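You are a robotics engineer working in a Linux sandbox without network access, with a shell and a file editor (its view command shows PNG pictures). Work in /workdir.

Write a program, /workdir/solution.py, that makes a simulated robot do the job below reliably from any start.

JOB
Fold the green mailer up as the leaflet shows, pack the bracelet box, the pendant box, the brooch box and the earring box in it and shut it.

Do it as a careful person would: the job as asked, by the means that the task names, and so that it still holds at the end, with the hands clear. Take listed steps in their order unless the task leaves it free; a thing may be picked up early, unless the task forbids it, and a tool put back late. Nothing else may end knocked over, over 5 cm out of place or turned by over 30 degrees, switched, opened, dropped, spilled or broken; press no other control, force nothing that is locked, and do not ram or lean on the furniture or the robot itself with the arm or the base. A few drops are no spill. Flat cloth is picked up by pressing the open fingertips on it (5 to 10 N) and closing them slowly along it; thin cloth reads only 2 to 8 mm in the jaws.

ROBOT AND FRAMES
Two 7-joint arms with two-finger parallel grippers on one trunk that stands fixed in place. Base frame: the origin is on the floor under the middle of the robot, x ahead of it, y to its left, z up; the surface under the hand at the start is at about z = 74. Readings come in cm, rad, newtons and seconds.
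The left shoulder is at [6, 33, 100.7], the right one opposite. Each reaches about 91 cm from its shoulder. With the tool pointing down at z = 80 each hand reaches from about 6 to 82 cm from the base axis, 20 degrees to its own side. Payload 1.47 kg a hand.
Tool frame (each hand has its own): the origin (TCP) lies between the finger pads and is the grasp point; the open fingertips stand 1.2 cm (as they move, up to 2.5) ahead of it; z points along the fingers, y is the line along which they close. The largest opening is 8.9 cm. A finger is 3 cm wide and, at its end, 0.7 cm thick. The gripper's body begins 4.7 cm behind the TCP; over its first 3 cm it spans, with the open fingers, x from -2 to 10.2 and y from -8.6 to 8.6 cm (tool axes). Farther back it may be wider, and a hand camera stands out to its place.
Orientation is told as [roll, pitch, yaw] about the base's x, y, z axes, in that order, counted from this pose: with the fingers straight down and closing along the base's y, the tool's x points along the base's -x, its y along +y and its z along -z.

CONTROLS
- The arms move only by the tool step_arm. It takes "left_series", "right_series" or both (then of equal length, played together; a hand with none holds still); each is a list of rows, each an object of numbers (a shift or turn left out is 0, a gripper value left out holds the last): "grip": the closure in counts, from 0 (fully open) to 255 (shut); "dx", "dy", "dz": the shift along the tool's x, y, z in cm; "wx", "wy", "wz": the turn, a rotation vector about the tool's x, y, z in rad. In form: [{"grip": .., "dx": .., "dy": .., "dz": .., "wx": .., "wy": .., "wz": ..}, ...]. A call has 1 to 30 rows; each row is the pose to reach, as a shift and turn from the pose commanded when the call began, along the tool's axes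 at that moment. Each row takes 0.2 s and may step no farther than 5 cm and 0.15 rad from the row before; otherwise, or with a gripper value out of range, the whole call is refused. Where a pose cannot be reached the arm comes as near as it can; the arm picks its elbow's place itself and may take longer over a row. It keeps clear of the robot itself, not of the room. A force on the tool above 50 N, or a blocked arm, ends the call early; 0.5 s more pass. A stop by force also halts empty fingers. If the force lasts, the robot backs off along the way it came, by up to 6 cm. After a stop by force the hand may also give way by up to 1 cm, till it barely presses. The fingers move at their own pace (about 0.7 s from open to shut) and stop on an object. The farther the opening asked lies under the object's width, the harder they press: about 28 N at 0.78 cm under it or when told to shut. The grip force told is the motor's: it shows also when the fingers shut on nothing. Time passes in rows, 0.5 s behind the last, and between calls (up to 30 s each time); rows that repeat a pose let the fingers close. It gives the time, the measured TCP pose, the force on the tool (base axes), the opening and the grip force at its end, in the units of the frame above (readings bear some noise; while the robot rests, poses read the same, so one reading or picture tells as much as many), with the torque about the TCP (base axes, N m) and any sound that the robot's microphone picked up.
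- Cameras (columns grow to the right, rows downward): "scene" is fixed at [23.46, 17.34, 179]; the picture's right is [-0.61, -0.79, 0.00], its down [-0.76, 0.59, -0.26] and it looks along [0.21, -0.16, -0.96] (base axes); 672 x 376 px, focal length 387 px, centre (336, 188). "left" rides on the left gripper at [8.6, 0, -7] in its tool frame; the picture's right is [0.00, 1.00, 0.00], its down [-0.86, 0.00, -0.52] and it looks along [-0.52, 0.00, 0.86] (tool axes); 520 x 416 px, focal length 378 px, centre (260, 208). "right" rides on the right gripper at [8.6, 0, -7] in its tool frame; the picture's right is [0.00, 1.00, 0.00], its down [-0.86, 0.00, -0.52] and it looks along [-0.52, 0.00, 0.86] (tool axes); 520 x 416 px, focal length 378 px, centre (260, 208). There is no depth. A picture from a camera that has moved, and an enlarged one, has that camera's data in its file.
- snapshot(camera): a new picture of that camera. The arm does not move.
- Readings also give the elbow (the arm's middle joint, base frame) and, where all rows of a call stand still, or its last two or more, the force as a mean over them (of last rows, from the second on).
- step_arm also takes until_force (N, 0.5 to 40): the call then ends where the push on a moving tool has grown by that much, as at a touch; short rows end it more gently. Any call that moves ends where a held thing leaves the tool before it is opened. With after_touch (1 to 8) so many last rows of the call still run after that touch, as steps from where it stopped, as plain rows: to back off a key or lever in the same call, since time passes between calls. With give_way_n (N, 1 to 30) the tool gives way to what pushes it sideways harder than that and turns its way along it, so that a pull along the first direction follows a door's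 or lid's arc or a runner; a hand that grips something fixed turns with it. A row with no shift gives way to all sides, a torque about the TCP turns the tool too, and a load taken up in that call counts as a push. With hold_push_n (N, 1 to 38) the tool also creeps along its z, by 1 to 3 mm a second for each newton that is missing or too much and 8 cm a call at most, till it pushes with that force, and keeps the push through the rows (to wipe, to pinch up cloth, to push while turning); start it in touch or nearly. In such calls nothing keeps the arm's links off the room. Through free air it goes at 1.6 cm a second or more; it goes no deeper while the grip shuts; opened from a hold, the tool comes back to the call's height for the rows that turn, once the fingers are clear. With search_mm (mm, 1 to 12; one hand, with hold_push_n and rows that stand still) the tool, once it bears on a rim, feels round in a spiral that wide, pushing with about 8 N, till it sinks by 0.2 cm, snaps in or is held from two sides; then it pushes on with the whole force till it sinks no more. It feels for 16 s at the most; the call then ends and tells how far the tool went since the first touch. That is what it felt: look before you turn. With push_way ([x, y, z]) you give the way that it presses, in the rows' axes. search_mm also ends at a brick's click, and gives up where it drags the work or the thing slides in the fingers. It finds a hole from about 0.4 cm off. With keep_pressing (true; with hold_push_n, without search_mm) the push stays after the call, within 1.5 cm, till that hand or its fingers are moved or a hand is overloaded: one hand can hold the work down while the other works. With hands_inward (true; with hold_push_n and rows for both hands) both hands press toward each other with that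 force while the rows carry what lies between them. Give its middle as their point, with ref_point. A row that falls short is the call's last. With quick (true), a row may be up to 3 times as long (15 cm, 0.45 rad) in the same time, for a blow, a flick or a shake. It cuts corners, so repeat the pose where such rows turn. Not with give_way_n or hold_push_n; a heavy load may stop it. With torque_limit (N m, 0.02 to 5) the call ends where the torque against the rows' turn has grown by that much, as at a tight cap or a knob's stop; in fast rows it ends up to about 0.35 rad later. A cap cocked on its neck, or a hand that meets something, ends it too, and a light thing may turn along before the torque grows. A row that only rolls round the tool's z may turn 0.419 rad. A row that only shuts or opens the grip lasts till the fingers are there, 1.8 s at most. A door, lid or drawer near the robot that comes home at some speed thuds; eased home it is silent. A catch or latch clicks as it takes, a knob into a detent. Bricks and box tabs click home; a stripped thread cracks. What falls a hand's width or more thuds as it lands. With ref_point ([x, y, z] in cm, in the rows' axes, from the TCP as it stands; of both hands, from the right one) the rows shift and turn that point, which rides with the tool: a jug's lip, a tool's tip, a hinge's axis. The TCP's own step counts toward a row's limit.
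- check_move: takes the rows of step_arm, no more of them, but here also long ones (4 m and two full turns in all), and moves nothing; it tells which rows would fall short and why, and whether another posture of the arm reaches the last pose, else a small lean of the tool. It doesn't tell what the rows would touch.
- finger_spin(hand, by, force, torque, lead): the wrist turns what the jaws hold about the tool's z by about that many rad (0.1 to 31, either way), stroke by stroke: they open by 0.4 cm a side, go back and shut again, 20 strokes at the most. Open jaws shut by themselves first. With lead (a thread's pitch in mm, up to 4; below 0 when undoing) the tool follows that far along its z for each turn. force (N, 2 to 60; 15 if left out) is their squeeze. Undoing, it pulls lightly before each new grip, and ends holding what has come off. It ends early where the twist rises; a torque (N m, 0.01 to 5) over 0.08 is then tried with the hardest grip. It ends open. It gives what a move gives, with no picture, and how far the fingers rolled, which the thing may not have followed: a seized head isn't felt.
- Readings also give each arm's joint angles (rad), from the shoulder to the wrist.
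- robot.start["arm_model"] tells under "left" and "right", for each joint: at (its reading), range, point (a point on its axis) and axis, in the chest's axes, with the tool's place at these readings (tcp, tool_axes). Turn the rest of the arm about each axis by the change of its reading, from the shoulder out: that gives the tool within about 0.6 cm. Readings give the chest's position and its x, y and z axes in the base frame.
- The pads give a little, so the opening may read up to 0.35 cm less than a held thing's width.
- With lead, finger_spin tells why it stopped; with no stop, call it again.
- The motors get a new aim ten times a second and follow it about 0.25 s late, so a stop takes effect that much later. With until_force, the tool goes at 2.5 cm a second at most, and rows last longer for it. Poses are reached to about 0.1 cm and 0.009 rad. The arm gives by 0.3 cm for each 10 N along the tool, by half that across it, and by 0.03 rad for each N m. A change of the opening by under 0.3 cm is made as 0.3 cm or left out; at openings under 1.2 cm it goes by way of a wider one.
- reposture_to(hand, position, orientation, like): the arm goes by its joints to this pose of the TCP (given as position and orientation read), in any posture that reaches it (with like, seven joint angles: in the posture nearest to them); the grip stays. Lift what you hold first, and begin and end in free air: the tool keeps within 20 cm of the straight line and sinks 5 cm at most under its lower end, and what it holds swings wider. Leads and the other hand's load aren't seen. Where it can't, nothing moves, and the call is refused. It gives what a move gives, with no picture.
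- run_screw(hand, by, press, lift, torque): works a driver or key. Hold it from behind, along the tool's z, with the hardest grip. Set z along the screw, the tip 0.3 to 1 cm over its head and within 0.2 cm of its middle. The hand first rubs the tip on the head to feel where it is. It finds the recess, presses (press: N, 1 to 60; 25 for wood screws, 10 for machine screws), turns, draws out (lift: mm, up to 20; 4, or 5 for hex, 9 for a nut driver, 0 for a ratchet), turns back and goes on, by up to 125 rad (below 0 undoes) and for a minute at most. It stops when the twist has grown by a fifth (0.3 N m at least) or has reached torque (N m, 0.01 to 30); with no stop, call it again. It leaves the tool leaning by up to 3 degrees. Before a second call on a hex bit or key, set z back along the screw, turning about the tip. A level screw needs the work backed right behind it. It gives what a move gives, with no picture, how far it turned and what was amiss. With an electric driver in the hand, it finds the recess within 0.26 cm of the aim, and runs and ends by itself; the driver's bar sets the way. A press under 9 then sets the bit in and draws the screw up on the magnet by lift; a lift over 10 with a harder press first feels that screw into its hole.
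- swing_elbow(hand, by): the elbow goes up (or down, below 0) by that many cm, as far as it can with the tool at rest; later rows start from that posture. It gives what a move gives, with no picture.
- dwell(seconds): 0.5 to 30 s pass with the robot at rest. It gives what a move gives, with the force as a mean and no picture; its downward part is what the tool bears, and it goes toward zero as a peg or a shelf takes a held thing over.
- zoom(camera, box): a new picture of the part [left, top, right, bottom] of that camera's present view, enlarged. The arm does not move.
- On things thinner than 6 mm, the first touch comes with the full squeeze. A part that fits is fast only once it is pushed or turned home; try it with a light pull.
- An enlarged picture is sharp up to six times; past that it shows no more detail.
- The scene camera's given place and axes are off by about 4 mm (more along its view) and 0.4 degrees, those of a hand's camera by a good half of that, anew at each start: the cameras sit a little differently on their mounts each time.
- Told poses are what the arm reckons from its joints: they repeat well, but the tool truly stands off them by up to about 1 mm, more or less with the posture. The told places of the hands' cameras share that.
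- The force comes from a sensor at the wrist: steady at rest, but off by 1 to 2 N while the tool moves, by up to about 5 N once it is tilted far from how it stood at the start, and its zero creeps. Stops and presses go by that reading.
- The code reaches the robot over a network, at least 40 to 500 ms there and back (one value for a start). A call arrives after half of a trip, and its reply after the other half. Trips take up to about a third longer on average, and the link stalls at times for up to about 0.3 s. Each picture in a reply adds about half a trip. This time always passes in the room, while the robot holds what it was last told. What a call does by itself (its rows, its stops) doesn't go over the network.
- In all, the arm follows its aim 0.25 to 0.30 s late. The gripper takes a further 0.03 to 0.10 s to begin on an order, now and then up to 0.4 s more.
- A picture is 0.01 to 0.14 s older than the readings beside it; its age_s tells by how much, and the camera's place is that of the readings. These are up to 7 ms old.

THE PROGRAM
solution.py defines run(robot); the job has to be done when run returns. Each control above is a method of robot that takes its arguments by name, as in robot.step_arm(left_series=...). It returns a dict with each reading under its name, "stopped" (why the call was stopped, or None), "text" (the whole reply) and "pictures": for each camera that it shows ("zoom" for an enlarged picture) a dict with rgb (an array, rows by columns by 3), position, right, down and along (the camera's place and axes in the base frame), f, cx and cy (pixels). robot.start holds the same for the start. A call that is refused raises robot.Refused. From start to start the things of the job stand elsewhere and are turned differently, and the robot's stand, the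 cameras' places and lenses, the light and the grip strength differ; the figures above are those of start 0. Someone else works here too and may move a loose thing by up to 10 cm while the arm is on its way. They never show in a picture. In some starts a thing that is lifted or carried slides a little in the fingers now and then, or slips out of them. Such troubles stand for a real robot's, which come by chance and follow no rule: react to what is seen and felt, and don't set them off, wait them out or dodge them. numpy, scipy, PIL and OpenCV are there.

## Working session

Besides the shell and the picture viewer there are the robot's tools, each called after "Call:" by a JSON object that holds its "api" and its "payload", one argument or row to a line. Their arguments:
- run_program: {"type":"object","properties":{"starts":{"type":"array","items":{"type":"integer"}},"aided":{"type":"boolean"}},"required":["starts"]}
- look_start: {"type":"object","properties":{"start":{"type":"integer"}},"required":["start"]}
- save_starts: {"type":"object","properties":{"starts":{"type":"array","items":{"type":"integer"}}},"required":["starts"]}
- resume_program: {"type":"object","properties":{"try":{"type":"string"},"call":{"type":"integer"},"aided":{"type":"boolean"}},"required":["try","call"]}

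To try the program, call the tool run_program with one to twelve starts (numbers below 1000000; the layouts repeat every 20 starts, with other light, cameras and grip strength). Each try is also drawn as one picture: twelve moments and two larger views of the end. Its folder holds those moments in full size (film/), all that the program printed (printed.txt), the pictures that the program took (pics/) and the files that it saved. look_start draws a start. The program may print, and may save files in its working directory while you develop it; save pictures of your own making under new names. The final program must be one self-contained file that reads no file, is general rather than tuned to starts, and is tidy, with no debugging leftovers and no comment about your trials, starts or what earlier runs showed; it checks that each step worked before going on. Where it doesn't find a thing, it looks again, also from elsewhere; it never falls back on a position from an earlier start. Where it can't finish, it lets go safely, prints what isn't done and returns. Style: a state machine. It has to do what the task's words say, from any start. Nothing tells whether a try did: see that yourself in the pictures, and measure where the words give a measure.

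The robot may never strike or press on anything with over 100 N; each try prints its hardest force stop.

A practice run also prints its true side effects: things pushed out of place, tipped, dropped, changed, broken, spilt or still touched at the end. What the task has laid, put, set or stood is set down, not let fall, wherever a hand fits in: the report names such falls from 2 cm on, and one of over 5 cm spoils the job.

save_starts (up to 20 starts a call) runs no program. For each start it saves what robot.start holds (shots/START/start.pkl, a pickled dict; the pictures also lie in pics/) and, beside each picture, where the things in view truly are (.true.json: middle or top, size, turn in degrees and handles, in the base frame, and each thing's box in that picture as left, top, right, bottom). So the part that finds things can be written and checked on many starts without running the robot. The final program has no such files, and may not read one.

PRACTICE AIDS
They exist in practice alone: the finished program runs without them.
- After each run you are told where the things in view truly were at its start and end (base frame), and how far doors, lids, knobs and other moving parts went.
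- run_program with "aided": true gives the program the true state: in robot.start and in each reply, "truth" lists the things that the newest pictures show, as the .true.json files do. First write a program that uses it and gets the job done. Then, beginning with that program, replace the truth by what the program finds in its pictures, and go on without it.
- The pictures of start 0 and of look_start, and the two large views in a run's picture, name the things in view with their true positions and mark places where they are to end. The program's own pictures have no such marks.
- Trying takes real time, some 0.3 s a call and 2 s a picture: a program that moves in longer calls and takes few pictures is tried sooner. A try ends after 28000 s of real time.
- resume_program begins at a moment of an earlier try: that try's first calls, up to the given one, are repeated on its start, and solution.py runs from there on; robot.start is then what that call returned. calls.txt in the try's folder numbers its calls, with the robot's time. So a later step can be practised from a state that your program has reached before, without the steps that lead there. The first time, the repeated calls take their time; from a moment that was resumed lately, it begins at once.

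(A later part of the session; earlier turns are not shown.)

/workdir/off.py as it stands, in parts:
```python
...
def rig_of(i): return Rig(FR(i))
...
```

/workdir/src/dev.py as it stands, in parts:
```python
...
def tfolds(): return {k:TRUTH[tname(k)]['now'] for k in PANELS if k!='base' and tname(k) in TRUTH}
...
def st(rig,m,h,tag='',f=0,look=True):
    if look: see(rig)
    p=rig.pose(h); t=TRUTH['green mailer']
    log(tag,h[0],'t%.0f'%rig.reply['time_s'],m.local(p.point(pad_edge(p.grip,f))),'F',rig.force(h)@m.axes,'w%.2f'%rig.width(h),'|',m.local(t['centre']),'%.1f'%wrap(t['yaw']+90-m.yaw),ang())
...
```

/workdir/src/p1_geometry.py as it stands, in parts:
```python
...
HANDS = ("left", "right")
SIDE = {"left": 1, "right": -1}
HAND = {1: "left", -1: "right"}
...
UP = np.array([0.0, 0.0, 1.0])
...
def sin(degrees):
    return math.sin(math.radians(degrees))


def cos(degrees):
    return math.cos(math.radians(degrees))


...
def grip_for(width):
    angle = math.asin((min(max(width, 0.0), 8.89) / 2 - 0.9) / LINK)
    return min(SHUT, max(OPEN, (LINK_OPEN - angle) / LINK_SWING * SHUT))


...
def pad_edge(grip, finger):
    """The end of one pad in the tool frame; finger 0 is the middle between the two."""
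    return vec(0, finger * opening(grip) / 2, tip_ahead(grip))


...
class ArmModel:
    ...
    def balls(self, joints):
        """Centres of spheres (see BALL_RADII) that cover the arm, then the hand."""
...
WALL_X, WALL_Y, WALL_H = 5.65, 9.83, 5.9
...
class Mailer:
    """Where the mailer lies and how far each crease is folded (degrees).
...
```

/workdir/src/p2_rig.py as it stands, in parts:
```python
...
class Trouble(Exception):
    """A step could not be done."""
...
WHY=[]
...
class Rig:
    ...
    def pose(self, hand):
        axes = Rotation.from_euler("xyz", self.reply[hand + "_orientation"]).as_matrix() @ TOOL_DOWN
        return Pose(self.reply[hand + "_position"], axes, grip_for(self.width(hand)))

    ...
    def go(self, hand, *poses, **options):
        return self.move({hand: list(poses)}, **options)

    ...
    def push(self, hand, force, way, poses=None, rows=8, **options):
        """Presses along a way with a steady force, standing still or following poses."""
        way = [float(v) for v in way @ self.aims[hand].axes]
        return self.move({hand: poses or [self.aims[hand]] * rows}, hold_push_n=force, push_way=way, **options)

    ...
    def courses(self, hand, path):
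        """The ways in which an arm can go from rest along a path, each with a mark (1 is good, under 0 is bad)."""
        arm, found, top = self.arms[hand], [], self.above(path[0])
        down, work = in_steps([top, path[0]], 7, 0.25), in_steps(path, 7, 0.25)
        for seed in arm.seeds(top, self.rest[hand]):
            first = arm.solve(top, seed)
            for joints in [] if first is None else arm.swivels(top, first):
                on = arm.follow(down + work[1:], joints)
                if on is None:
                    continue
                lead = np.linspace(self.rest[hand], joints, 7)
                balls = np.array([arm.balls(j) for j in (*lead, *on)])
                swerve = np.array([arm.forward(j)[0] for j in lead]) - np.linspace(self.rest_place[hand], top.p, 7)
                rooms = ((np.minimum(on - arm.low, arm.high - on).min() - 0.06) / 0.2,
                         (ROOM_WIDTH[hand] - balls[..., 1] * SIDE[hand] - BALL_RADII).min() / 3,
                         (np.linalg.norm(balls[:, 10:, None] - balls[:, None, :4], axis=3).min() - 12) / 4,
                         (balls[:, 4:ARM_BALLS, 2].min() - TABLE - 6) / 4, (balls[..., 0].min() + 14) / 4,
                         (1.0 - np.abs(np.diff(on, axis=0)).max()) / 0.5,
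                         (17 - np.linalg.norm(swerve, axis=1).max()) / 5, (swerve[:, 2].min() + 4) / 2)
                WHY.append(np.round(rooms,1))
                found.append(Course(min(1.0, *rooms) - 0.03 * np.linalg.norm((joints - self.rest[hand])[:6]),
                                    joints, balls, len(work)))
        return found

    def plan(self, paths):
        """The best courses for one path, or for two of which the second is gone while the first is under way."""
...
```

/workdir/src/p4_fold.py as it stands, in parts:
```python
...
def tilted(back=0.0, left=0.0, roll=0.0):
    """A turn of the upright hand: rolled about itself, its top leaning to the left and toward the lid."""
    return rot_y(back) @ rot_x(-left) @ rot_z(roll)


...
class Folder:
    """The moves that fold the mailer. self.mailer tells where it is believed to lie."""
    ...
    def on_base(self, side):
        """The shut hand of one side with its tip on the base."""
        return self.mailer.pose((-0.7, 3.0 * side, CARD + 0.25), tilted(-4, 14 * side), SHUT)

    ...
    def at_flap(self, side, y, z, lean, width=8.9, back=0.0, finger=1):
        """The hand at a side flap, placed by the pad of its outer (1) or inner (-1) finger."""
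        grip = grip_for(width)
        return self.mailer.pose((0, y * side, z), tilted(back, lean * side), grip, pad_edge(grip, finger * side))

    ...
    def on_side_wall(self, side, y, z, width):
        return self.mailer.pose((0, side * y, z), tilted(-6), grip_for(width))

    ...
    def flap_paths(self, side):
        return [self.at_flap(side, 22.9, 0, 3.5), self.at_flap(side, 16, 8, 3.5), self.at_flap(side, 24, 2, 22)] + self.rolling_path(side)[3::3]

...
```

```bash
cd /workdir && cat src/p4_fold.py && cat src/dev.py && cat src/e8.py && cat mk.sh lg.sh off.py
```

```text
# ----------------------------------------------------------------------------- folding

def tilted(back=0.0, left=0.0, roll=0.0):
    """A turn of the upright hand: rolled about itself, its top leaning to the left and toward the lid."""
    return rot_y(back) @ rot_x(-left) @ rot_z(roll)


def span(first, last, pitch):
    return np.linspace(first, last, math.ceil(abs(last - first) / pitch) + 1)


class Folder:
    """The moves that fold the mailer. self.mailer tells where it is believed to lie."""

    def __init__(self, rig):
        self.rig, self.mailer, self.roll = rig, None, 1

    def local(self, hand, feature=None):
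        pose = self.rig.pose(hand)
        return self.mailer.local(pose.point(pad_edge(self.rig.aims[hand].grip, 0) if feature is None else feature))

    def shift(self, hand, *shifts, step=2.0):
        """Moves a hand from where it truly is by shifts in the mailer's frame."""
        self.rig.sync(hand)
        places = np.cumsum(shifts, axis=0) @ self.mailer.axes.T
        self.rig.go(hand, *[self.rig.aims[hand].moved(p) for p in places], step=step)
        self.rig.sync(hand)

    def hold_down(self, hand, pose, force):
        """Presses the mailer onto the table and keeps it so."""
        self.rig.come(hand, pose, 0.6)
        self.rig.push(hand, force, -UP, keep_pressing=True)

    def let_up(self, hand):
        self.shift(hand, UP * 1.5, step=0.5)
        self.rig.retire(hand)

    # The back crease is broken in from the front: the base is swung up while the back wall is held flat.

    def swung(self, side, angle, radius, lean, grip=OPEN, finger=1, off=0.0):
        """The lifting hand at the front wall while the base is swung up by an angle."""
        place = (WALL_X - radius * cos(angle) + off * sin(angle), 3.5 * side, radius * sin(angle) + off * cos(angle))
        return self.mailer.pose(place, tilted(-lean, 0, 90 * self.roll), grip, pad_edge(grip, finger * self.roll))

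    def swing_paths(self, option):
        side, self.roll = option
        hold = self.mailer.pose((8.4, side, 0.6), tilted(0, -33 * side, 180), SHUT)
        rows = ((0, 18, 3.5), (36, 17, 3.5), (0, 17, 20), (70, 14, 20), (80, 14, 10))
        carry = [self.carrying(self.mailer, side), self.carrying(self.goal, side), self.carrying(self.goal, side, wall=58)]
        return {HAND[-side]: [hold], HAND[side]: [self.swung(side, *row) for row in rows] + carry}

    def lift_edge(self, hand, outward, length, first, last, force, pitch=2.2):
        """Takes a panel's edge up along its arc by the friction of a pad that is pushed against it."""
        for start, end in zip(span(first, last, 32), span(first, last, 32)[1:]):
            pose, middle = self.rig.aims[hand], (start + end) / 2
            arc = [pose.moved(length * (outward * (cos(a) - cos(start)) + UP * (sin(a) - sin(start))))
                   for a in span(start, end, pitch)[1:]]
            self.rig.push(hand, force, -outward * cos(middle) - UP * sin(middle), arc)

    def lift_base(self, side):
        """Lifts the front edge far enough to leave it standing off the table."""
        rig, hand, inward = self.rig, HAND[side], self.mailer.axes[:, 0]
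        rig.come(hand, self.swung(side, 0, 17.9, 3.5), 0.7)
        rig.go(hand, self.swung(side, 0, 17.9, 3.5, off=-0.08), step=0.3)
        rig.push(hand, 10, inward, rows=10)
        self.mailer = self.mailer.shifted(self.local(hand, pad_edge(OPEN, self.roll))[0] + 11.52, 0)
        self.lift_edge(hand, -inward, 17.2, 0, 32, 10); st(rig,self.mailer,hand,'top')
        self.shift(hand, vec(-5, 0, 0))

    def scoop_front_wall(self, side):
        """Takes the raised edge on a pad and swings the base up until the wall lies between the fingers."""
        rig, hand, inward = self.rig, HAND[side], self.mailer.axes[:, 0]
        rig.go(hand, self.swung(side, 22, 21, 20), self.swung(side, 0, 18, 20, off=2.5))
        rig.go(hand, self.swung(side, 0, 17.8, 20, off=0.2), step=0.6)
        rig.push(hand, 4, inward, rows=12)
        self.lift_edge(hand, -inward, 17.2, 7, 47, 4)
        rig.go(hand, self.swung(side, 55, 14.8, 20), self.swung(side, 63, 14.3, 20), self.swung(side, 70, 14, 20), step=1.2)

    def crease_back(self, side):
        rig, hand = self.rig, HAND[side]
        rig.go(hand, *[self.swung(side, 70, 14, 20, grip) for grip in (50, 100, 150, 200, 230, SHUT, SHUT)])
        rig.go(hand, *[self.swung(side, a, 14, 90 - a, SHUT, 0, 0.15) for a in (74, 78, 82, 76, 70)])
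        rig.go(hand, *[self.carrying(self.mailer, side, a) for a in (64, 58)])

    def carrying(self, mailer, side, base=0.0, wall=70.0):
        """The hand that holds the front wall, with the base swung up by an angle."""
        hinge = vec(WALL_X - 2 * WALL_X * cos(base), 3.5 * side, 0.15 + 0.3 * cos(base) + 2 * WALL_X * sin(base))
        return mailer.pose(hinge + 2.7 * vec(-cos(wall), 0, sin(wall)), tilted(wall - 90, 0, 90 * self.roll), SHUT)

    def lay_and_square(self, side):
        """Lays the base down again, draws the mailer to its working place and lets go."""
        rig, hand, goal = self.rig, HAND[side], self.goal
        rig.go(hand, *[self.carrying(self.mailer, side, a) for a in span(52, 0, 7)])
        rig.go(hand, *[self.carrying(self.mailer.towards(goal, t), side) for t in span(0, 1, 0.07)])
        self.mailer = goal
        rig.go(hand, self.carrying(goal, side, wall=58))
        rig.go(hand, *[goal.pose((-7.3 - 0.5 * k, 3.5 * side, 2.6 - 0.3 * k), tilted(-32, 0, 90 * self.roll), grip, pad_edge(grip, self.roll))
                       for k, grip in enumerate((230, 190, 150, 110, 70))])
        self.shift(hand, vec(-2.5, 0, -0.3), vec(-0.5, 0, 4))
        rig.retire(hand)

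    # A crease springs back by about 60 degrees, so the long walls are folded that far past upright.

    def on_wall(self, end, y, angle, radius, back, left=0.0):
        """The shut hand with an edge of its tip on the outside of the front (-1) or back (1) wall."""
        place = (end * (WALL_X + radius * cos(angle) + 0.15 * sin(angle)), y, 0.15 + radius * sin(angle) - 0.15 * cos(angle))
        return self.mailer.pose(place, tilted(back, left, 90 * self.roll), SHUT, self.pressing_edge(end))

    def pressing_edge(self, end):
        return vec(0, end * self.roll * 0.7, tip_ahead(SHUT))

    def press_wall(self, hand, end, y, back, angle):
        """Presses a wall that is folded far over on, until its measured angle is the one asked."""
        rig, aim, reached = self.rig, 133.0, 133.0
        for _ in range(7):
            aim += min(10.0, angle - reached + 0.5)
            rig.go(hand, self.on_wall(end, y, aim, 5.1, back), step=0.3)
            x, _, z = self.local(hand, self.pressing_edge(end))
            reached = math.degrees(math.atan2(z - 0.15, end * x - WALL_X)) - 1.5
            log('   press',round(aim,1),round(reached,1),rig.force(hand)@self.mailer.axes); see(rig); log('     ',ang(),self.mailer.local(TRUTH['green mailer']['centre']))
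            if reached > angle - 0.7 or np.linalg.norm(rig.force(hand)) > 34:
                break
        rig.go(hand, *[self.on_wall(end, y, a, 5.1, back) for a in span(aim, 130, 5)])

    def on_flap(self, side):
        return self.mailer.pose((0, 18.3 * side, CARD + 0.3), tilted(0, 14 * side, -90 * side), 20)

    def back_wall_path(self, option):
        side, self.roll, lean = option

        def at(angle, radius):
            back, left = np.interp(angle, (60, 130), (-8, 8)), np.interp(angle, (50, 100), (lean * side, 0))
            return self.on_wall(1, -2.0 * side, angle, radius, back, left)
        start = self.mailer.folds["back"]
        path = [at(start, 23.8).moved(UP * -3.5)] + [at(a, 22.2).moved(UP * -2.5 * cos(a)) for a in span(start + 5, 60, 6)]
        path += [at(a, np.interp(a, (60, 90), (21, 19.5))) for a in span(68, 133, 6)]
        return path + [at(133, r) for r in (15, 10, 5.1)]

    def raise_back_wall(self, angle):
        rig = self.rig
        option = rig.choose([(s, r * s, lean) for lean in (0, 20, 38) for r in (-1, 1) for s in (1, -1)],
                            lambda o: {HAND[-o[0]]: [self.on_flap(-o[0])], HAND[o[0]]: self.back_wall_path(o)[::3]})
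        side, hand, path = option[0], HAND[option[0]], self.back_wall_path(option)
        self.hold_down(HAND[-side], self.on_flap(-side), 33)
        rig.come(hand, path[0])
        rig.go(hand, path[0], step=1.5); st(rig,self.mailer,hand,'hook')
        rig.go(hand, *path[1:6]); st(rig,self.mailer,hand,'o1')
        rig.go(hand, *path[6:-3]); st(rig,self.mailer,hand,'over')
        rig.go(hand, *path[-3:], step=2.5); st(rig,self.mailer,hand,'down')
        self.press_wall(hand, 1, -2.0 * side, 8, angle)
        rig.go(hand, *path[:-16:-1])
        rig.retire(hand); st(rig,self.mailer,hand,'BACK')
        self.let_up(HAND[-side])

    def front_wall_path(self, option):
        side, self.roll = option

        def at(angle, radius=5.1):
            return self.on_wall(-1, -3.5 * side, angle, radius, np.interp(angle, (40, 110), (-32, -18)))
        return [at(10, 8.5)] + [at(a) for a in span(14, 133, 8)]

    def raise_front_wall(self, angle):
        rig = self.rig
        option = rig.choose([(s, r * s) for r in (-1, 1) for s in (1, -1)],
                            lambda o: {HAND[-o[0]]: [self.on_flap(-o[0])], HAND[o[0]]: self.front_wall_path(o)[::4]})
        side, hand, path = option[0], HAND[option[0]], self.front_wall_path(option)
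        self.hold_down(HAND[-side], self.on_flap(-side), 33)
        rig.come(hand, path[0])
        rig.go(hand, *path, step=1.5); st(rig,self.mailer,hand,'over')
        self.press_wall(hand, -1, -3.5 * side, -18, angle)
        rig.go(hand, *path[:-9:-1])
        self.shift(hand, vec(-1.5, 0, 0))
        rig.retire(hand); st(rig,self.mailer,hand,'FRONT')
        self.let_up(HAND[-side])

    def break_back_crease(self):
        rig = self.rig
        option = rig.choose([(s, r * s) for r in (-1, 1) for s in (1, -1)], self.swing_paths)
        side, hold = option[0], self.swing_paths(option)[HAND[-option[0]]][0]; F=HAND[side]
        self.hold_down(HAND[-side], hold, 28)
        self.lift_base(side); st(rig,self.mailer,F,'lifted')
        if tfolds()['back']<1: raise Trouble('no lift')
        self.scoop_front_wall(side); st(rig,self.mailer,F,'scooped')
        self.crease_back(side); st(rig,self.mailer,F,'creased')
        self.let_up(HAND[-side]); st(rig,self.mailer,F,'up')
        self.lay_and_square(side); st(rig,self.mailer,F,'laid')

    # The ears are pushed at their feet, where the push does not bend the wall that they hang on.

    def on_base(self, side):
        """The shut hand of one side with its tip on the base."""
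        return self.mailer.pose((-0.7, 3.0 * side, CARD + 0.25), tilted(-4, 14 * side), SHUT)

    def ear_path(self, end, side, angle=150.0):
        def at(a):
            radius = np.interp(a, (30, 90), (4.2, 4.8)) if a <= 90 else 1.9 / sin(a)
            x = WALL_X - radius * sin(a) + 0.15 * cos(a) + (1.45 if a <= 90 else -1.45)
            y = 9.49 + radius * cos(a) + 0.15 * sin(a) + 0.33
            back = np.interp(a, (60, 140), (0, -12)) if end > 0 else 0
            return self.mailer.pose((end * x, side * y, 1.15 - back / 40), tilted(back, 50 * side), SHUT)
        outward = self.mailer.axes[:, 1] * side
        return [at(-40).moved(outward * 4), at(-40)] + [at(a) for a in (*span(-25, 90, 12), *span(110, angle, 10))]

    def fold_ears(self, side):
        rig, hand = self.rig, HAND[side]
        hold, paths = self.on_base(-side), [self.ear_path(end, side) for end in (-1, 1)]
        rig.choose([0], lambda _: {HAND[-side]: [hold], hand: paths[0][::5] + paths[1][::5]})
        self.hold_down(HAND[-side], hold, 30)
        rig.come(hand, paths[0][0])
        for path in paths:
            outward = self.mailer.axes[:, 1] * side
            rig.go(hand, path[0].moved(UP * 2), *path[:8], step=1.5); st(rig,self.mailer,hand,'e1')
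            rig.go(hand, *path[8:13], step=1.5); st(rig,self.mailer,hand,'e2')
            rig.go(hand, *path[13:], step=1.0); st(rig,self.mailer,hand,'e3')
            rig.go(hand, path[12], path[12].moved(outward * 8 + UP * 2), step=2.0); st(rig,self.mailer,hand,'e4')
        rig.retire(hand)
        self.let_up(HAND[-side])

    # A side flap is lifted, stood up and rolled over by the inner finger; the outer finger then backs the wall.

    def at_flap(self, side, y, z, lean, width=8.9, back=0.0, finger=1):
        """The hand at a side flap, placed by the pad of its outer (1) or inner (-1) finger."""
        grip = grip_for(width)
        return self.mailer.pose((0, y * side, z), tilted(back, lean * side), grip, pad_edge(grip, finger * side))

    def rolling_path(self, side):
        path = [self.at_flap(side, y, z, lean) for y, z, lean in
                ((22.0, 0.3, 22), (21.8, 1.2, 26), (21.4, 2.1, 30), (20.6, 2.5, 33), (19.2, 2.8, 33))]
        path += [self.at_flap(side, WALL_Y + r * cos(a), 0.15 + r * sin(a), lean, width, -a / 20) for a, r, lean, width in
                 ((22, 8.6, 33, 8.9), (34, 8.5, 31, 8.9), (46, 8.5, 28, 8.9), (58, 8.6, 25, 8), (70, 8.8, 25, 7), (85, 9.1, 25, 6),
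                  (100, 9.5, 25, 4.5))]
        return path + [self.at_flap(side, 9.3 - r * sin(a), 6.3 + r * cos(a), lean, width, -5, finger) for a, r, lean, width, finger in
                       ((40, 3.7, 25, 3.5, 1), (60, 3.7, 20, 3, 1), (78, 3.5, 16, 3, 1), (78, 3.5, 16, 0, 1), (76, 3.7, -5, 0, 1),
                        (76, 3.8, -5, 2, -1), (76, 3.8, -5, 4, -1), (76, 3.8, -5, 5.8, -1), (84, 3.8, 8, 5.8, -1), (96, 3.8, 12, 5.5, -1),
                        (111, 3.8, 8, 5.1, -1), (127, 4.1, 3, 4.4, -1), (142, 4.7, 0, 3.7, -1))]

    def on_side_wall(self, side, y, z, width):
        return self.mailer.pose((0, side * y, z), tilted(-6), grip_for(width))

    def pinch_ears(self, side):
        """Takes both ears of one side by their tips and draws the long walls upright with them."""
        rig, hand = self.rig, HAND[side]
        rig.go(hand, self.on_side_wall(side, 10.2, 7.5, 4.5))
        rig.go(hand, *[self.on_side_wall(side, y, 2.0, w) for y, w in ((10.2, 4.5), (9.8, 2.5), (9.5, 1.2), (9.45, 0), (9.45, 0))], step=1.5)
        rig.grip(hand, SHUT); st(rig,self.mailer,hand,'pinch')

    def crack_flap(self, side):
        """Lifts a side flap by its edge, far enough to leave it standing off the table."""
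        rig, hand, outward = self.rig, HAND[side], self.mailer.axes[:, 1] * side
        start = self.at_flap(side, 22.9, -0.08, 3.5)
        rig.come(hand, start, 0.8)
        rig.go(hand, start, step=0.3)
        rig.push(hand, 10, -outward, rows=12); st(rig,self.mailer,hand,'push',side)
        p=rig.aims[hand]
        arc=[p.moved((12.3-0.02*a)*(outward*cos(a)+UP*sin(a))-12.3*outward) for a in span(4,44,4)]
        rig.push(hand, 10, -outward*cos(20)-UP*sin(20), arc); st(rig,self.mailer,hand,'lift',side)
        self.shift(hand, vec(0, 5.5 * side, 0)); st(rig,self.mailer,hand,'off',side)

    def roll_side(self, side, pinched):
        rig, hand, outward = self.rig, HAND[side], self.mailer.axes[:, 1] * side
        start = self.at_flap(side, 22.8, 0.22, 22)
        rig.go(hand, start.moved(UP * 2 + outward))
        rig.go(hand, start, step=0.5)
        path = self.rolling_path(side)
        for k in range(0,len(path),2):
            rig.go(hand, *path[k:k+2], step=1.0); st(rig,self.mailer,hand,'p%d'%k,side)
            if k==8 and tfolds()['outer',side]<20: raise Trouble('no lift')
            if k==10 and pinched: rig.push(HAND[-side], 20, -UP, rows=20, keep_pressing=True); st(rig,self.mailer,HAND[-side],'pinch2')
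        for w in (2.5,1.5,0):
            rig.go(hand, *[self.on_side_wall(side, 9.5-max(0,w-1)*0.45, 2.4, w)]*2, step=0.5); rig.grip(hand,grip_for(w)); st(rig,self.mailer,hand,'w%.1f'%w)

    def flap_paths(self, side):
        return [self.at_flap(side, 22.9, 0, 3.5), self.at_flap(side, 16, 8, 3.5), self.at_flap(side, 24, 2, 22)] + self.rolling_path(side)[3::3]

    def fold_sides(self, side):
        rig = self.rig
        rig.choose([0], lambda _: {HAND[-side]: [self.on_base(-side), self.on_side_wall(-side, 10, 2, 0)], HAND[side]: self.flap_paths(side)})
        self.hold_down(HAND[-side], self.on_base(-side), 30)
        self.crack_flap(side)
        self.shift(HAND[-side], UP * 1.5, UP * 6, step=1)
        self.pinch_ears(-side)
        self.roll_side(side, True)
        if rig.width(HAND[side])>1.3: raise Trouble('not closed')
        rig.push(HAND[side], 15, -UP, keep_pressing=True); st(rig,self.mailer,HAND[side],'held')
        rig.grip(HAND[-side], grip_for(4))
        self.shift(HAND[-side], UP * 7)
        rig.retire(HAND[-side])
        rig.choose([0], lambda _: {HAND[-side]: self.flap_paths(-side)})
        self.crack_flap(-side)
        self.roll_side(-side, False)
        for hand in HANDS:
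            rig.grip(hand, grip_for(4)); st(rig,self.mailer,hand,'open')
            self.shift(hand, UP * 6)
            rig.retire(hand)


np.set_printoptions(precision=2, suppress=True, linewidth=200)
LOG=open('log.txt','w')
def log(*a): print(*a,file=LOG,flush=True); print(*a,file=TR,flush=True)
TRUTH={}; FRESH=set(); TRACE=[]; TX=open('texts.txt','w'); TR=open('trace.txt','w')
def ARM_MODEL(robot):
    return robot.start.get('arm_model') or ARMS_SAVED
def note(r):
    new={t['name']:t for t in r.get('truth',[]) or []}
    TRUTH.update(new)
    if 'green mailer' not in new: return
    FRESH.clear(); FRESH.update(new)
    ax=rot_z(new['green mailer']['yaw']+90); c=np.array(new['green mailer']['centre'])
    flat=c[2]<74.35
    def put(k,v):
        if tname(k) not in new and flat: TRUTH[tname(k)]={'now':v}; FRESH.add(tname(k))
    def up(k,end):
        a=np.array(new[tname(k)]['axis'])@ax*k[1]*end; return math.degrees(math.atan2(a[2],end*a[0]))
    for s in (1,-1):
        for w,end in (('front',-1),('back',1)):
            if tname((w+' ear',s)) in new: put(w,up((w+' ear',s),end))
        if tname(('top',s)) in new:
            p=(np.array(new[tname(('top',s))]['pivot'])-c)@ax; put(('outer',s),math.degrees(math.atan2(p[2],s*p[1]-9.83)))
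    for s in (1,-1):
        if tname(('wing',s)) in new and tname('back') in TRUTH: put('lid',wrap(up(('wing',s),1)-TRUTH[tname('back')]['now']))
_call=Rig.call
def _c(self,name,**a):
    r=_call(self,name,**a); note(r)
    print(r['text'],file=TX,flush=True)
    if 'out of reach' in r['text']: log('   SHORT',[l for l in r['text'].split('\n') if 'out of reach' in l][0][40:200])
    if TRACE:
        m=TRACE[0].mailer
        for h in HANDS:
            if m is not None and (h+'_series' in a or a.get('hand')==h):
                p=self.pose(h); print('     ',name,h[0],len(a.get(h+'_series',[])),m.local(p.point(pad_edge(p.grip,0))),'F',self.force(h)@m.axes,'w%.2f'%self.width(h),{k:np.round(v,2) for k,v in a.items() if k in('hold_push_n','until_force','push_way')},file=TR,flush=True)
    if 'click' in r['text'] or 'thud' in r['text']: log('   SOUND',[l for l in r['text'].split('\n') if 'click' in l or 'thud' in l],[k for k in r if 'sound' in k])
    if r.get('stopped'): log('   STOP',name,r['stopped'][:110])
    return r
Rig.call=_c
NAMES={'front':'front wall','back':'back wall','lid':'lid','tuck':'tuck flap','front ear':'front ear','back ear':'back ear','outer':'outer wall','top':'wall top','inner':'inner wall','wing':'lid wing'}
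def tname(k): return 'green mailer '+(NAMES[k] if isinstance(k,str) else HAND[k[1]]+' '+NAMES[k[0]])
def tfolds(): return {k:TRUTH[tname(k)]['now'] for k in PANELS if k!='base' and tname(k) in TRUTH}
def short(k): return k[:2] if isinstance(k,str) else HAND[k[1]][0].upper()+''.join(w[0] for w in k[0].split())
def ang(least=1.5): return ' '.join('%s%s%.1f'%(short(k),'=' if tname(k) in FRESH else '~',v) for k,v in tfolds().items() if abs(v)>least)
def tmailer():
    t=TRUTH['green mailer']; return Mailer(t['centre'][0],t['centre'][1],wrap(t['yaw']+90),74.,tfolds())
def see(rig,cam='scene'):
    r=rig.robot.snapshot(camera=cam); note(r); return r
def st(rig,m,h,tag='',f=0,look=True):
    if look: see(rig)
    p=rig.pose(h); t=TRUTH['green mailer']
    log(tag,h[0],'t%.0f'%rig.reply['time_s'],m.local(p.point(pad_edge(p.grip,f))),'F',rig.force(h)@m.axes,'w%.2f'%rig.width(h),'|',m.local(t['centre']),'%.1f'%wrap(t['yaw']+90-m.yaw),ang())
ARMS_SAVED={"left": {"at": [0.67858, -0.31538, -0.26128, 2.10853, -0.08221, 1.33902, -2.69322], "range": [[-3.05433, 3.05433], [-2.02458, 2.05949], [-3.05433, 3.05433], [-0.05236, 3.15905], [-3.05433, 3.05433], [-1.65806, 3.10669], [-3.05433, 3.05433]], "point": [[6.0, 33.0, 0.0], [6.0, 33.0, 0.0], [-1.07, 38.7, 27.85], [3.53, 36.73, 29.43], [35.44, 22.08, 29.08], [35.44, 22.08, 29.08], [42.29, 18.78, 19.38]], "axis": [[0.0, 0.0, -1.0], [0.6277, 0.7784, 0.0], [0.2415, -0.1947, -0.9507], [0.4152, 0.9062, -0.0801], [-0.877, 0.4221, 0.2296], [0.4337, 0.9011, -0.0002], [0.0, 0.0002, 1.0]], "slides": [False, False, False, False, False, False, False], "tcp": [42.29, 18.78, 4.4], "tool_axes": [[-1.0, 0.0001, 0.0], [0.0001, 1.0, -0.0002], [0.0, -0.0002, -1.0]]}, "right": {"at": [1.39731, -0.5517, -0.79203, 2.04151, -0.3831, 1.51268, -2.43264], "range":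 [[-3.05433, 3.05433], [-2.02458, 2.05949], [-3.05433, 3.05433], [-0.05236, 3.15905], [-3.05433, 3.05433], [-1.65806, 3.10669], [-3.05433, 3.05433]], "point": [[6.0, -33.0, 0.0], [6.0, -33.0, 0.0], [3.35, -48.13, 24.95], [7.57, -45.68, 26.89], [35.73, -25.35, 32.07], [35.73, -25.35, 32.07], [41.5, -20.4, 22.37]], "axis": [[0.0, 0.0, 1.0], [-0.985, 0.1726, 0.0], [-0.0905, -0.5162, 0.8517], [-0.5872, 0.7183, 0.3731], [0.7579, 0.6498, -0.0582], [-0.6509, 0.7592, -0.0002], [0.0, -0.0002, -1.0]], "slides": [False, False, False, False, False, False, False], "tcp": [41.5, -20.41, 7.39], "tool_axes": [[-1.0, 0.0003, 0.0], [0.0003, 1.0, -0.0002], [0.0, -0.0002, -1.0]]}}
def run(robot):
    note(robot.start); rig=Rig(robot); f=Folder(rig); TRACE.append(f); see(rig); m=f.mailer=tmailer()
    try:
        f.fold_sides(-1); st(rig,f.mailer,'left','end'); f.mailer=tmailer()
    except Trouble as t: log('TROUBLE',t)
#!/bin/bash
cd /workdir; cat src/p1_geometry.py src/p2_rig.py src/p4_fold.py src/dev.py "$@" > solution.py; python3 -c "import ast;ast.parse(open('solution.py').read())"
cd /workdir; d=$(ls -d runs/*|tail -1); cat $d/log.txt | sed 's/ [A-Za-z]*~[-0-9.]*//g; s/  */ /g; s/\[ /[/g'
exec(open('/workdir/viz.py').read()); exec(open('/workdir/src/p2_rig.py').read())
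np.set_printoptions(precision=2, suppress=True, linewidth=200)
def ARM_MODEL(r): return r.start['arm_model']
class FR:
    def __init__(s,i): s.start=load(i)
def rig_of(i): return Rig(FR(i))
def hh(a,b): return min(hand_gap(a,hand_points(b)),hand_gap(b,hand_points(a)))
exec(open('/workdir/src/p4_fold.py').read())
def log(*a): pass
```

```bash
cd /workdir && ls runs | tail -5 && ls runs/043* && cat viz.py && ls v | head -60 && ls start0/pics
```

```text
039_start13
040_start13
041_start13
042_start13
043_start13
calls.txt
film
film.png
log.txt
pics
printed.txt
solution.py
texts.txt
trace.txt
import numpy as np, cv2, json, pickle
exec(open('/workdir/src/p1_geometry.py').read())
def cam(eye,at,f=700,w=520,h=416):
    eye=np.array(eye,float);a=unit(np.array(at,float)-eye);r=unit(np.cross(a,UP));d=np.cross(a,r)
    return dict(position=eye,along=a,right=r,down=d,f=f,cx=w/2,cy=h/2,rgb=np.full((h,w,3),235,np.uint8))
def proj(pic,P):
    d=np.asarray(P,float)-np.array(pic['position']); z=d@np.array(pic['along'])
    return np.stack([pic['cx']+pic['f']*(d@np.array(pic['right']))/z, pic['cy']+pic['f']*(d@np.array(pic['down']))/z],-1),z
FACES=[[0,1,3,2],[4,5,7,6],[0,1,5,4],[2,3,7,6],[0,2,6,4],[1,3,7,5]]
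CORN=np.array([[x,y,z] for x in(-1,1) for y in(-1,1) for z in(-1,1)],float)
def polys(m,poses):
    out=[]
    if m is not None:
        for n,p in PANELS.items(): out.append((m.world(m.on(n,[(x,y,0) for x,y in p[3]])),(70,150,80)))
    for k,pose in enumerate(poses):
        s=HandShape.at(pose.grip)
        for c,a,h in zip(s.centres,s.axes,s.halves):
            P=pose.p+(c+(CORN*h)@a.T)@pose.axes.T
            for f in FACES: out.append((P[f],(200,120,120) if k==0 else (120,140,220)))
    return out
def render(pic,m,poses,text=''):
    im=pic['rgb'].copy();h,w=im.shape[:2];zb=np.full((h,w),1e9)
    v,u=np.mgrid[:h,:w];rays=pic['along']+((u-pic['cx'])/pic['f'])[...,None]*pic['right']+((v-pic['cy'])/pic['f'])[...,None]*pic['down']
    for P,col in polys(m,poses):
        uv,z=proj(pic,P)
        if z.min()<1: continue
        n=unit(np.cross(P[1]-P[0],P[-1]-P[0]));mk=np.zeros((h,w),np.uint8);q=np.round(uv).astype(np.int32)
        cv2.fillPoly(mk,[q],1);cv2.polylines(mk,[q],True,2);i=np.nonzero(mk)
        t=((P[0]-pic['position'])@n)/(rays[i]@n+1e-9);t=np.clip(t,z.min(),z.max());ok=t<zb[i]+.02;j=(i[0][ok],i[1][ok]);zb[j]=t[ok]
        sh=.6+.4*abs(n@unit(vec(.3,.5,.8)));im[j]=(np.array(col)*sh*np.where(mk[j]==2,.55,1)[:,None]).astype(np.uint8)
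    cv2.putText(im,text,(4,14),0,.45,(0,0,0));return im
def arms_of(start):
    return {h:ArmModel(start['arm_model'][h],np.array(start['chest position']),start['chest axes']) for h in HANDS}
def load(i): return pickle.load(open(f'/workdir/shots/{i}/start.pkl','rb'))
def truth(i):
    T={}
    for c in ['scene','left','right']:
        for t in json.load(open(f'/workdir/shots/{i}/pics/000_{c}.true.json'))['things']: T[t['name']]=t
    return T
def true_mailer(i):
    t=truth(i)['green mailer'];return Mailer(t['centre'][0],t['centre'][1],t['yaw']+90,74.)
def save(name,ims,cols):
    ims=list(ims)
    while len(ims)%cols: ims.append(ims[0]*0)
    cv2.imwrite('/workdir/v/'+name+'.png',np.vstack([np.hstack(ims[i:i+cols]) for i in range(0,len(ims),cols)])[...,::-1])
a.png
b.png
rect.png
sc0.png
sc12.png
sc18.png
sc6.png
000_left.json
000_left.png
000_right.json
000_right.png
000_scene.json
000_scene.png
```

View /workdir/start0/pics/000_scene.png

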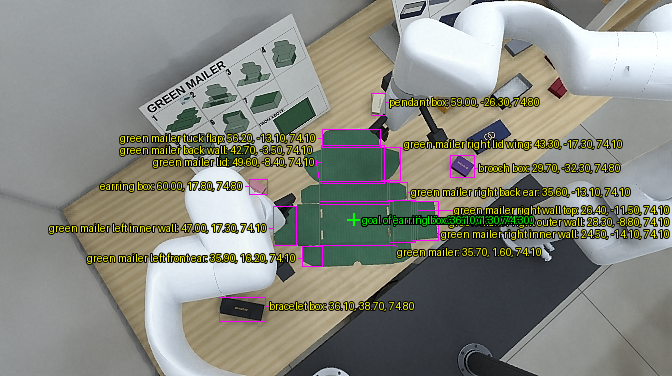

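```bash
cd /workdir && python3 - <<'E'
import re
s=open('src/p2_rig.py').read()
s=s.replace("""(17 - np.linalg.norm(swerve, axis=1).max()) / 5, (swerve[:, 2].min() + 4) / 2)""","""(17 - np.linalg.norm(swerve, axis=1).max()) / 5, (swerve[:, 2].min() + 4) / 2,
                         (np.maximum(balls[:, 4:7, 0] - 4, balls[:, 4:7, 1] * SIDE[hand] - 4).min() - 14) / 4)""")
open('src/p2_rig.py','w').write(s)
E
cat > t3.py <<'E'
exec(open('/workdir/off.py').read())
import sys
rig=rig_of(13); f=Folder(rig)
for h in HANDS: rig.reply[h+'_joint angles']=list(rig.rest[h])
for side in (-1,1):
  for x in (38,44,50):
    row=[]
    for y in (0,4,8):
      for yaw in (-12,0,12):
        f.mailer=Mailer(x,-side*y,yaw*side,74.)
        m,c=rig.plan({HAND[-side]: [f.on_base(-side), f.on_side_wall(-side, 10, 2, 0)], HAND[side]: f.flap_paths(side)})
        row.append('%5.1f'%max(m,-9))
      row.append('|')
    print(side,x,' '.join(row),flush=True)
E
time python3 t3.py
```

```text
-1 38   0.0   0.1   0.0 |   0.3  -0.0  -0.1 |   0.0  -0.0   0.0 |
-1 44   0.1   0.7  -0.0 |   0.2   0.0   0.0 |   0.2  -0.1   0.3 |
-1 50   0.0   0.5   0.5 |   0.1   0.8   0.0 |   0.4   0.3   0.3 |
1 38  -1.7  -1.9  -1.2 |  -2.0  -1.3  -0.9 |  -1.1  -0.6  -0.3 |
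1 44  -1.9  -1.9  -1.1 |  -2.0  -1.1  -1.4 |  -1.0  -0.3   0.1 |
1 50  -1.6  -1.8  -0.9 |  -1.9  -0.9  -0.2 |  -0.8   0.0   0.1 |
real	0m20.385s
user	0m20.361s
sys	0m0.096s
```

```bash
cd /workdir && cat > t4.py <<'E'
exec(open('/workdir/off.py').read())
rig=rig_of(13); f=Folder(rig)
def best(hand,path,n=1):
    WHY.clear(); cs=rig.courses(hand,path)
    o=sorted(range(len(cs)),key=lambda i:-cs[i].mark)[:n]
    for i in o: print('   ',hand,round(cs[i].mark,2),np.minimum(WHY[i],2),cs[i].start)
    if not cs: print('    none')
for side in (1,-1):
  for x,y,yaw in ((44,0,0),(44,8,0),(44,8,12),(44,14,0),(50,8,12)):
    f.mailer=Mailer(x,-side*y,yaw*side,74.); print(side,x,y,yaw)
    best(HAND[side],f.flap_paths(side)); best(HAND[-side],[f.on_base(-side), f.on_side_wall(-side, 10, 2, 0)])
E
python3 t4.py
```

```text
1 44 0 0
    left -1.79 [ 0.  -1.8  2.   2.   1.2  0.5  2.   2.   2. ] [ 0.01 -0.26  0.29  2.18  0.14  1.2  -2.9 ]
    right 0.98 [1.1 2.  2.  2.  1.2 1.2 2.  2.  1.5] [ 0.31 -0.16  0.28  2.14  0.25  0.97 -2.69]
1 44 8 0
    left -0.32 [ 0.  -0.3  2.   2.   1.2  0.3  2.   2.   1.2] [ 0.18 -0.15  0.3   2.08  0.11  1.18 -2.7 ]
    right 0.94 [2.  1.4 2.  2.  1.2 1.1 2.  2.  2. ] [ 1.69 -0.68 -1.04  2.25 -0.49  1.09 -2.26]
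1 44 8 12
    left -0.01 [0.  0.1 2.  2.  1.2 0.7 2.  2.  1. ] [-0.04 -0.3   0.54  2.19  0.22  1.18 -2.53]
    right 0.94 [2.  1.8 2.  2.  1.2 1.3 2.  2.  2. ] [ 1.73 -0.64 -1.1   2.19 -0.42  1.12 -2.53]
1 44 14 0
    left 0.35 [1.1 0.4 2.  2.  1.2 1.4 2.  1.8 1.5] [-0.27 -0.06  0.88  1.97  0.1   1.18 -2.58]
    right 0.66 [1.1 2.  2.  2.  1.2 0.7 2.  2.  2. ] [ 1.33 -0.61 -0.88  2.32 -0.32  1.07 -2.51]
1 50 8 12
    left 0.04 [0.1 0.5 2.  2.  1.2 0.9 2.  2.  1.5] [ 0.17 -0.09  0.31  2.02  0.08  1.17 -2.48]
    right 0.93 [1.4 2.  2.  2.  1.2 1.5 2.  2.  2. ] [ 1.93 -0.48 -1.38  2.01 -0.29  1.1  -2.7 ]
-1 44 0 0
    right 0.59 [0.7 0.7 2.  2.  1.2 1.1 2.  2.  2. ] [ 1.63 -0.62 -1.05  2.16 -0.5   1.31 -2.35]
    left 0.98 [1.1 2.  2.  2.  1.2 1.2 2.  2.  1.5] [ 0.31 -0.16  0.28  2.15  0.25  0.97 -2.69]
-1 44 8 0
    right 0.49 [0.5 2.  2.  2.  1.2 0.9 2.  2.  1.3] [-0.66 -0.31  1.05  2.07  0.35  1.23 -2.89]
    left -0.14 [ 0.   2.   2.   2.   1.1  1.   2.   2.  -0.1] [-0.85 -0.67  1.02  2.21  0.83  1.32  2.99]
-1 44 8 12
    right 0.97 [1.2 2.  2.  2.  1.2 1.  2.  2.  1. ] [-0.32 -0.37  0.78  2.18  0.33  1.21 -2.62]
    left 0.15 [0.7 2.  2.  2.  1.2 1.1 2.  2.  0.2] [-0.83 -0.52  1.03  2.16  0.72  1.29  2.85]
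-1 44 14 0
    right 0.97 [1.1 2.  2.  2.  1.2 1.4 2.  1.8 1.5] [-0.28 -0.06  0.88  1.96  0.1   1.18 -2.58]
    left -0.03 [0.  0.9 2.  2.  1.2 0.1 2.  2.  2. ] [ 0.85 -0.42 -0.49  2.33  0.01  1.03 -2.78]
-1 50 8 12
    right 0.97 [1.5 2.  2.  2.  1.2 1.4 2.  1.9 1.7] [-0.4  -0.13  0.86  2.01  0.16  1.18 -2.54]
    left 0.2 [0.3 0.6 2.  2.  1.2 1.3 2.  2.  2. ] [ 1.81 -0.28 -1.35  2.01 -0.06  1.06 -2.88]
```

```bash
cd /workdir && python3 - <<'E'
s=open('src/p4_fold.py').read()
a=s.index("    def at_flap(self"); b=s.index("    def on_side_wall")
s=s[:a]+'''    def at_flap(self, side, y, z, lean, width=8.9, back=0.0, finger=1):
        """The hand at a side flap, placed by the pad of its outer (1) or inner (-1) finger."""
        grip = grip_for(width)
        return self.mailer.pose((-0.3, y * side, z), tilted(back, lean * side), grip, pad_edge(grip, finger * side))

    def raising_path(self, side):
        path = [self.at_flap(side, y, z, lean) for y, z, lean in
                ((22.0, 0.3, 22), (21.8, 1.2, 25), (21.4, 2.1, 27), (20.6, 2.6, 27), (19.4, 3.0, 27))]
        return path + [self.at_flap(side, WALL_Y + r * cos(a), 0.15 + r * sin(a), 27, 8.9, -a / 11) for a, r in
                       ((24, 9.0), (35, 8.8), (46, 8.6), (58, 8.3), (70, 7.9), (80, 7.5), (89, 7.25))]

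    def rolling_path(self, side):
        path = [self.at_flap(side, y, z, lean, width, -8, finger) for y, z, lean, width, finger in
                ((9.2, 7.3, 25, 8.9, 1), (8.4, 7.2, 23, 8.2, 1), (7.5, 7.1, 21, 6.5, 1), (6.6, 7.0, 19, 4.5, 1), (5.8, 7.0, 16, 2.5, 1),
                 (5.8, 7.0, 16, 0, 1), (5.8, 7.0, -5, 0, 1), (5.8, 7.1, -5, 2, -1), (5.7, 7.1, -5, 4, -1), (5.6, 7.1, -5, 5.8, -1))]
        return path + [self.at_flap(side, 9.3 - r * sin(a), 6.3 + r * cos(a), lean, width, -8, -1) for a, r, lean, width in
                       ((84, 3.8, 8, 5.8), (96, 3.8, 12, 5.5), (111, 3.8, 8, 5.1), (127, 4.1, 3, 4.4), (142, 4.7, 0, 3.7))]

'''+s[b:]
s=s.replace("return self.mailer.pose((0, side * y, z), tilted(-6), grip_for(width))","return self.mailer.pose((-0.3, side * y, z), tilted(-8), grip_for(width))")
a=s.index("        path = self.rolling_path(side)\n"); b=s.index("    def flap_paths")
s=s[:a]+'''        path = self.raising_path(side)
        rig.go(hand, *path[:7], step=1.0); st(rig,self.mailer,hand,'r1',side)
        rig.go(hand, *path[7:], step=1.0); st(rig,self.mailer,hand,'r2',side)
        if tfolds()['outer',side]<50: raise Trouble('no lift')
        if pinched: rig.push(HAND[-side], 20, -UP, rows=20, keep_pressing=True); st(rig,self.mailer,HAND[-side],'pinch2')
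        path = self.rolling_path(side)
        for k in ((0,1),(1,2),(2,5),(5,10),(10,12),(12,14),(14,15)):
            rig.go(hand, *path[k[0]:k[1]], step=1.0); st(rig,self.mailer,hand,'p%d'%k[1],side)
        for w in (2.5,1.5,0):
            rig.go(hand, *[self.on_side_wall(side, 9.5-max(0,w-1)*0.45, 2.4, w)]*2, step=0.5); rig.grip(hand,grip_for(w)); st(rig,self.mailer,hand,'w%.1f'%w)

'''+s[b:]
s=s.replace("+ self.rolling_path(side)[3::3]","+ self.raising_path(side)[3::3] + self.rolling_path(side)[::4]")
s=s.replace("""        rig.push(HAND[side], 15, -UP, keep_pressing=True); st(rig,self.mailer,HAND[side],'held')
""","""        for n in (15,25,35): rig.push(HAND[side], n, -UP, keep_pressing=True); st(rig,self.mailer,HAND[side],'held')
        return
""")
open('src/p4_fold.py','w').write(s)
E
./mk.sh src/e8.py
```

```text
(no output)
```

Call:
{"api": "resume_program", "payload": {
  "try": "runs/035_start13",
  "call": 166,
  "aided": true
}}

```text
start 13: the program ran to its end; ended at 327 s after 58 calls; force stops 0; side effects: mailer left front ear is still touched; mailer right side is still touched; mailer right inner is still touched; picture: runs/044_start13/film.png
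truly, at the start (base frame, cm): green mailer middle [43.3, -3.0, 74.1], turned -85.0 degrees; bracelet box middle [55.6, 29.5, 74.8], turned 41.0 degrees; green mailer inside top [43.7, -3.0, 74.3], turned -85.0 degrees; pendant box middle [77.2, -25.9, 74.8], turned 49.0 degrees; brooch box middle [50.8, -37.5, 74.8], turned -171.0 degrees; earring box middle [34.5, 28.8, 74.8], turned -2.0 degrees; green mailer left inner wall middle [41.5, 16.2, 74.1], turned to 0.0 degrees (shut 90.0, open 0.0); green mailer left wall top middle [41.8, 13.0, 74.1], turned to 0.0 degrees (shut 90.0, open 0.0); green mailer right wall top middle [44.8, -19.0, 74.1], turned to 0.0 degrees (shut 90.0, open 0.0); green mailer right outer wall middle [44.5, -15.7, 74.1], turned to -0.0 degrees (shut 90.0, open 0.0); green mailer right inner wall middle [45.1, -22.2, 74.1], turned to 0.0 degrees (shut 90.0, open 0.0); green mailer left back ear middle [50.6, 9.7, 74.1], turned to 0.0 degrees (shut 90.0, open 0.0); green mailer right front ear middle [36.0, -15.7, 74.1], turned to -0.0 degrees (shut 90.0, open 0.0); green mailer left outer wall middle [42.1, 9.7, 74.1], turned to -0.0 degrees (shut 90.0, open 0.0); green mailer right back ear middle [52.9, -14.1, 74.1], turned to 0.0 degrees (shut 90.0, open 0.0); green mailer left lid wing middle [59.3, 9.4, 74.1], turned to 0.0 degrees (shut 90.0, open 0.0)
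truly, at the end (base frame, cm): green mailer middle [40.6, -1.5, 74.1], turned -89.0 degrees; bracelet box middle [55.6, 29.5, 74.8], turned 41.0 degrees; green mailer inside top [41.0, -1.5, 74.3], turned -89.0 degrees; pendant box middle [77.2, -25.9, 74.8], turned 49.0 degrees; brooch box middle [50.8, -37.5, 74.8], turned -171.0 degrees; earring box middle [34.5, 28.8, 74.8], turned -2.0 degrees; green mailer right inner wall middle [40.7, -10.7, 77.5], turned to 118.3 degrees (shut 90.0, open 0.0); green mailer right outer wall middle [40.7, -11.3, 77.1], turned to 90.4 degrees (shut 90.0, open 0.0); green mailer right front ear middle [37.6, -11.0, 76.9], turned to 89.9 degrees (shut 90.0, open 0.0); green mailer right wall top middle [40.7, -11.0, 80.2], turned to 61.3 degrees (shut 90.0, open 0.0); green mailer left front ear middle [37.4, 7.8, 76.9], turned to 93.2 degrees (shut 90.0, open 0.0); green mailer left back ear middle [44.2, 8.8, 77.3], turned to 72.6 degrees (shut 90.0, open 0.0); green mailer left outer wall middle [40.4, 11.3, 74.2], turned to 0.5 degrees (shut 90.0, open 0.0); green mailer left wall top middle [40.4, 14.6, 74.2], turned to -0.0 degrees (shut 90.0, open 0.0); green mailer front wall middle [35.0, -1.5, 77.1], turned to 91.5 degrees (shut 90.0, open 0.0); green mailer left inner wall middle [40.4, 17.8, 74.2], turned to -0.0 degrees (shut 90.0, open 0.0)
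truly, parts that move: green mailer left inner wall turns from 90 (shut) to 0 (open) degrees: 0 at the start, 0 to 0 on the way, -0 at the end; green mailer left wall top turns from 90 (shut) to 0 (open) degrees: 0 at the start, 0 to 0 on the way, -0 at the end; green mailer right wall top turns from 90 (shut) to 0 (open) degrees: 0 at the start, -0.1 to 72.8 on the way, 61.3 at the end; green mailer right outer wall turns from 90 (shut) to 0 (open) degrees: -0 at the start, -0 to 90.5 on the way, 90.4 at the end; green mailer right inner wall turns from 90 (shut) to 0 (open) degrees: 0 at the start, 0 to 123.2 on the way, 118.3 at the end; green mailer left back ear turns from 90 (shut) to 0 (open) degrees: 0 at the start, 0 to 72.7 on the way, 72.6 at the end; green mailer right front ear turns from 90 (shut) to 0 (open) degrees: -0 at the start, -0 to 90.1 on the way, 89.9 at the end; green mailer left outer wall turns from 90 (shut) to 0 (open) degrees: -0 at the start, -0 to 0.5 on the way, 0.5 at the end
```

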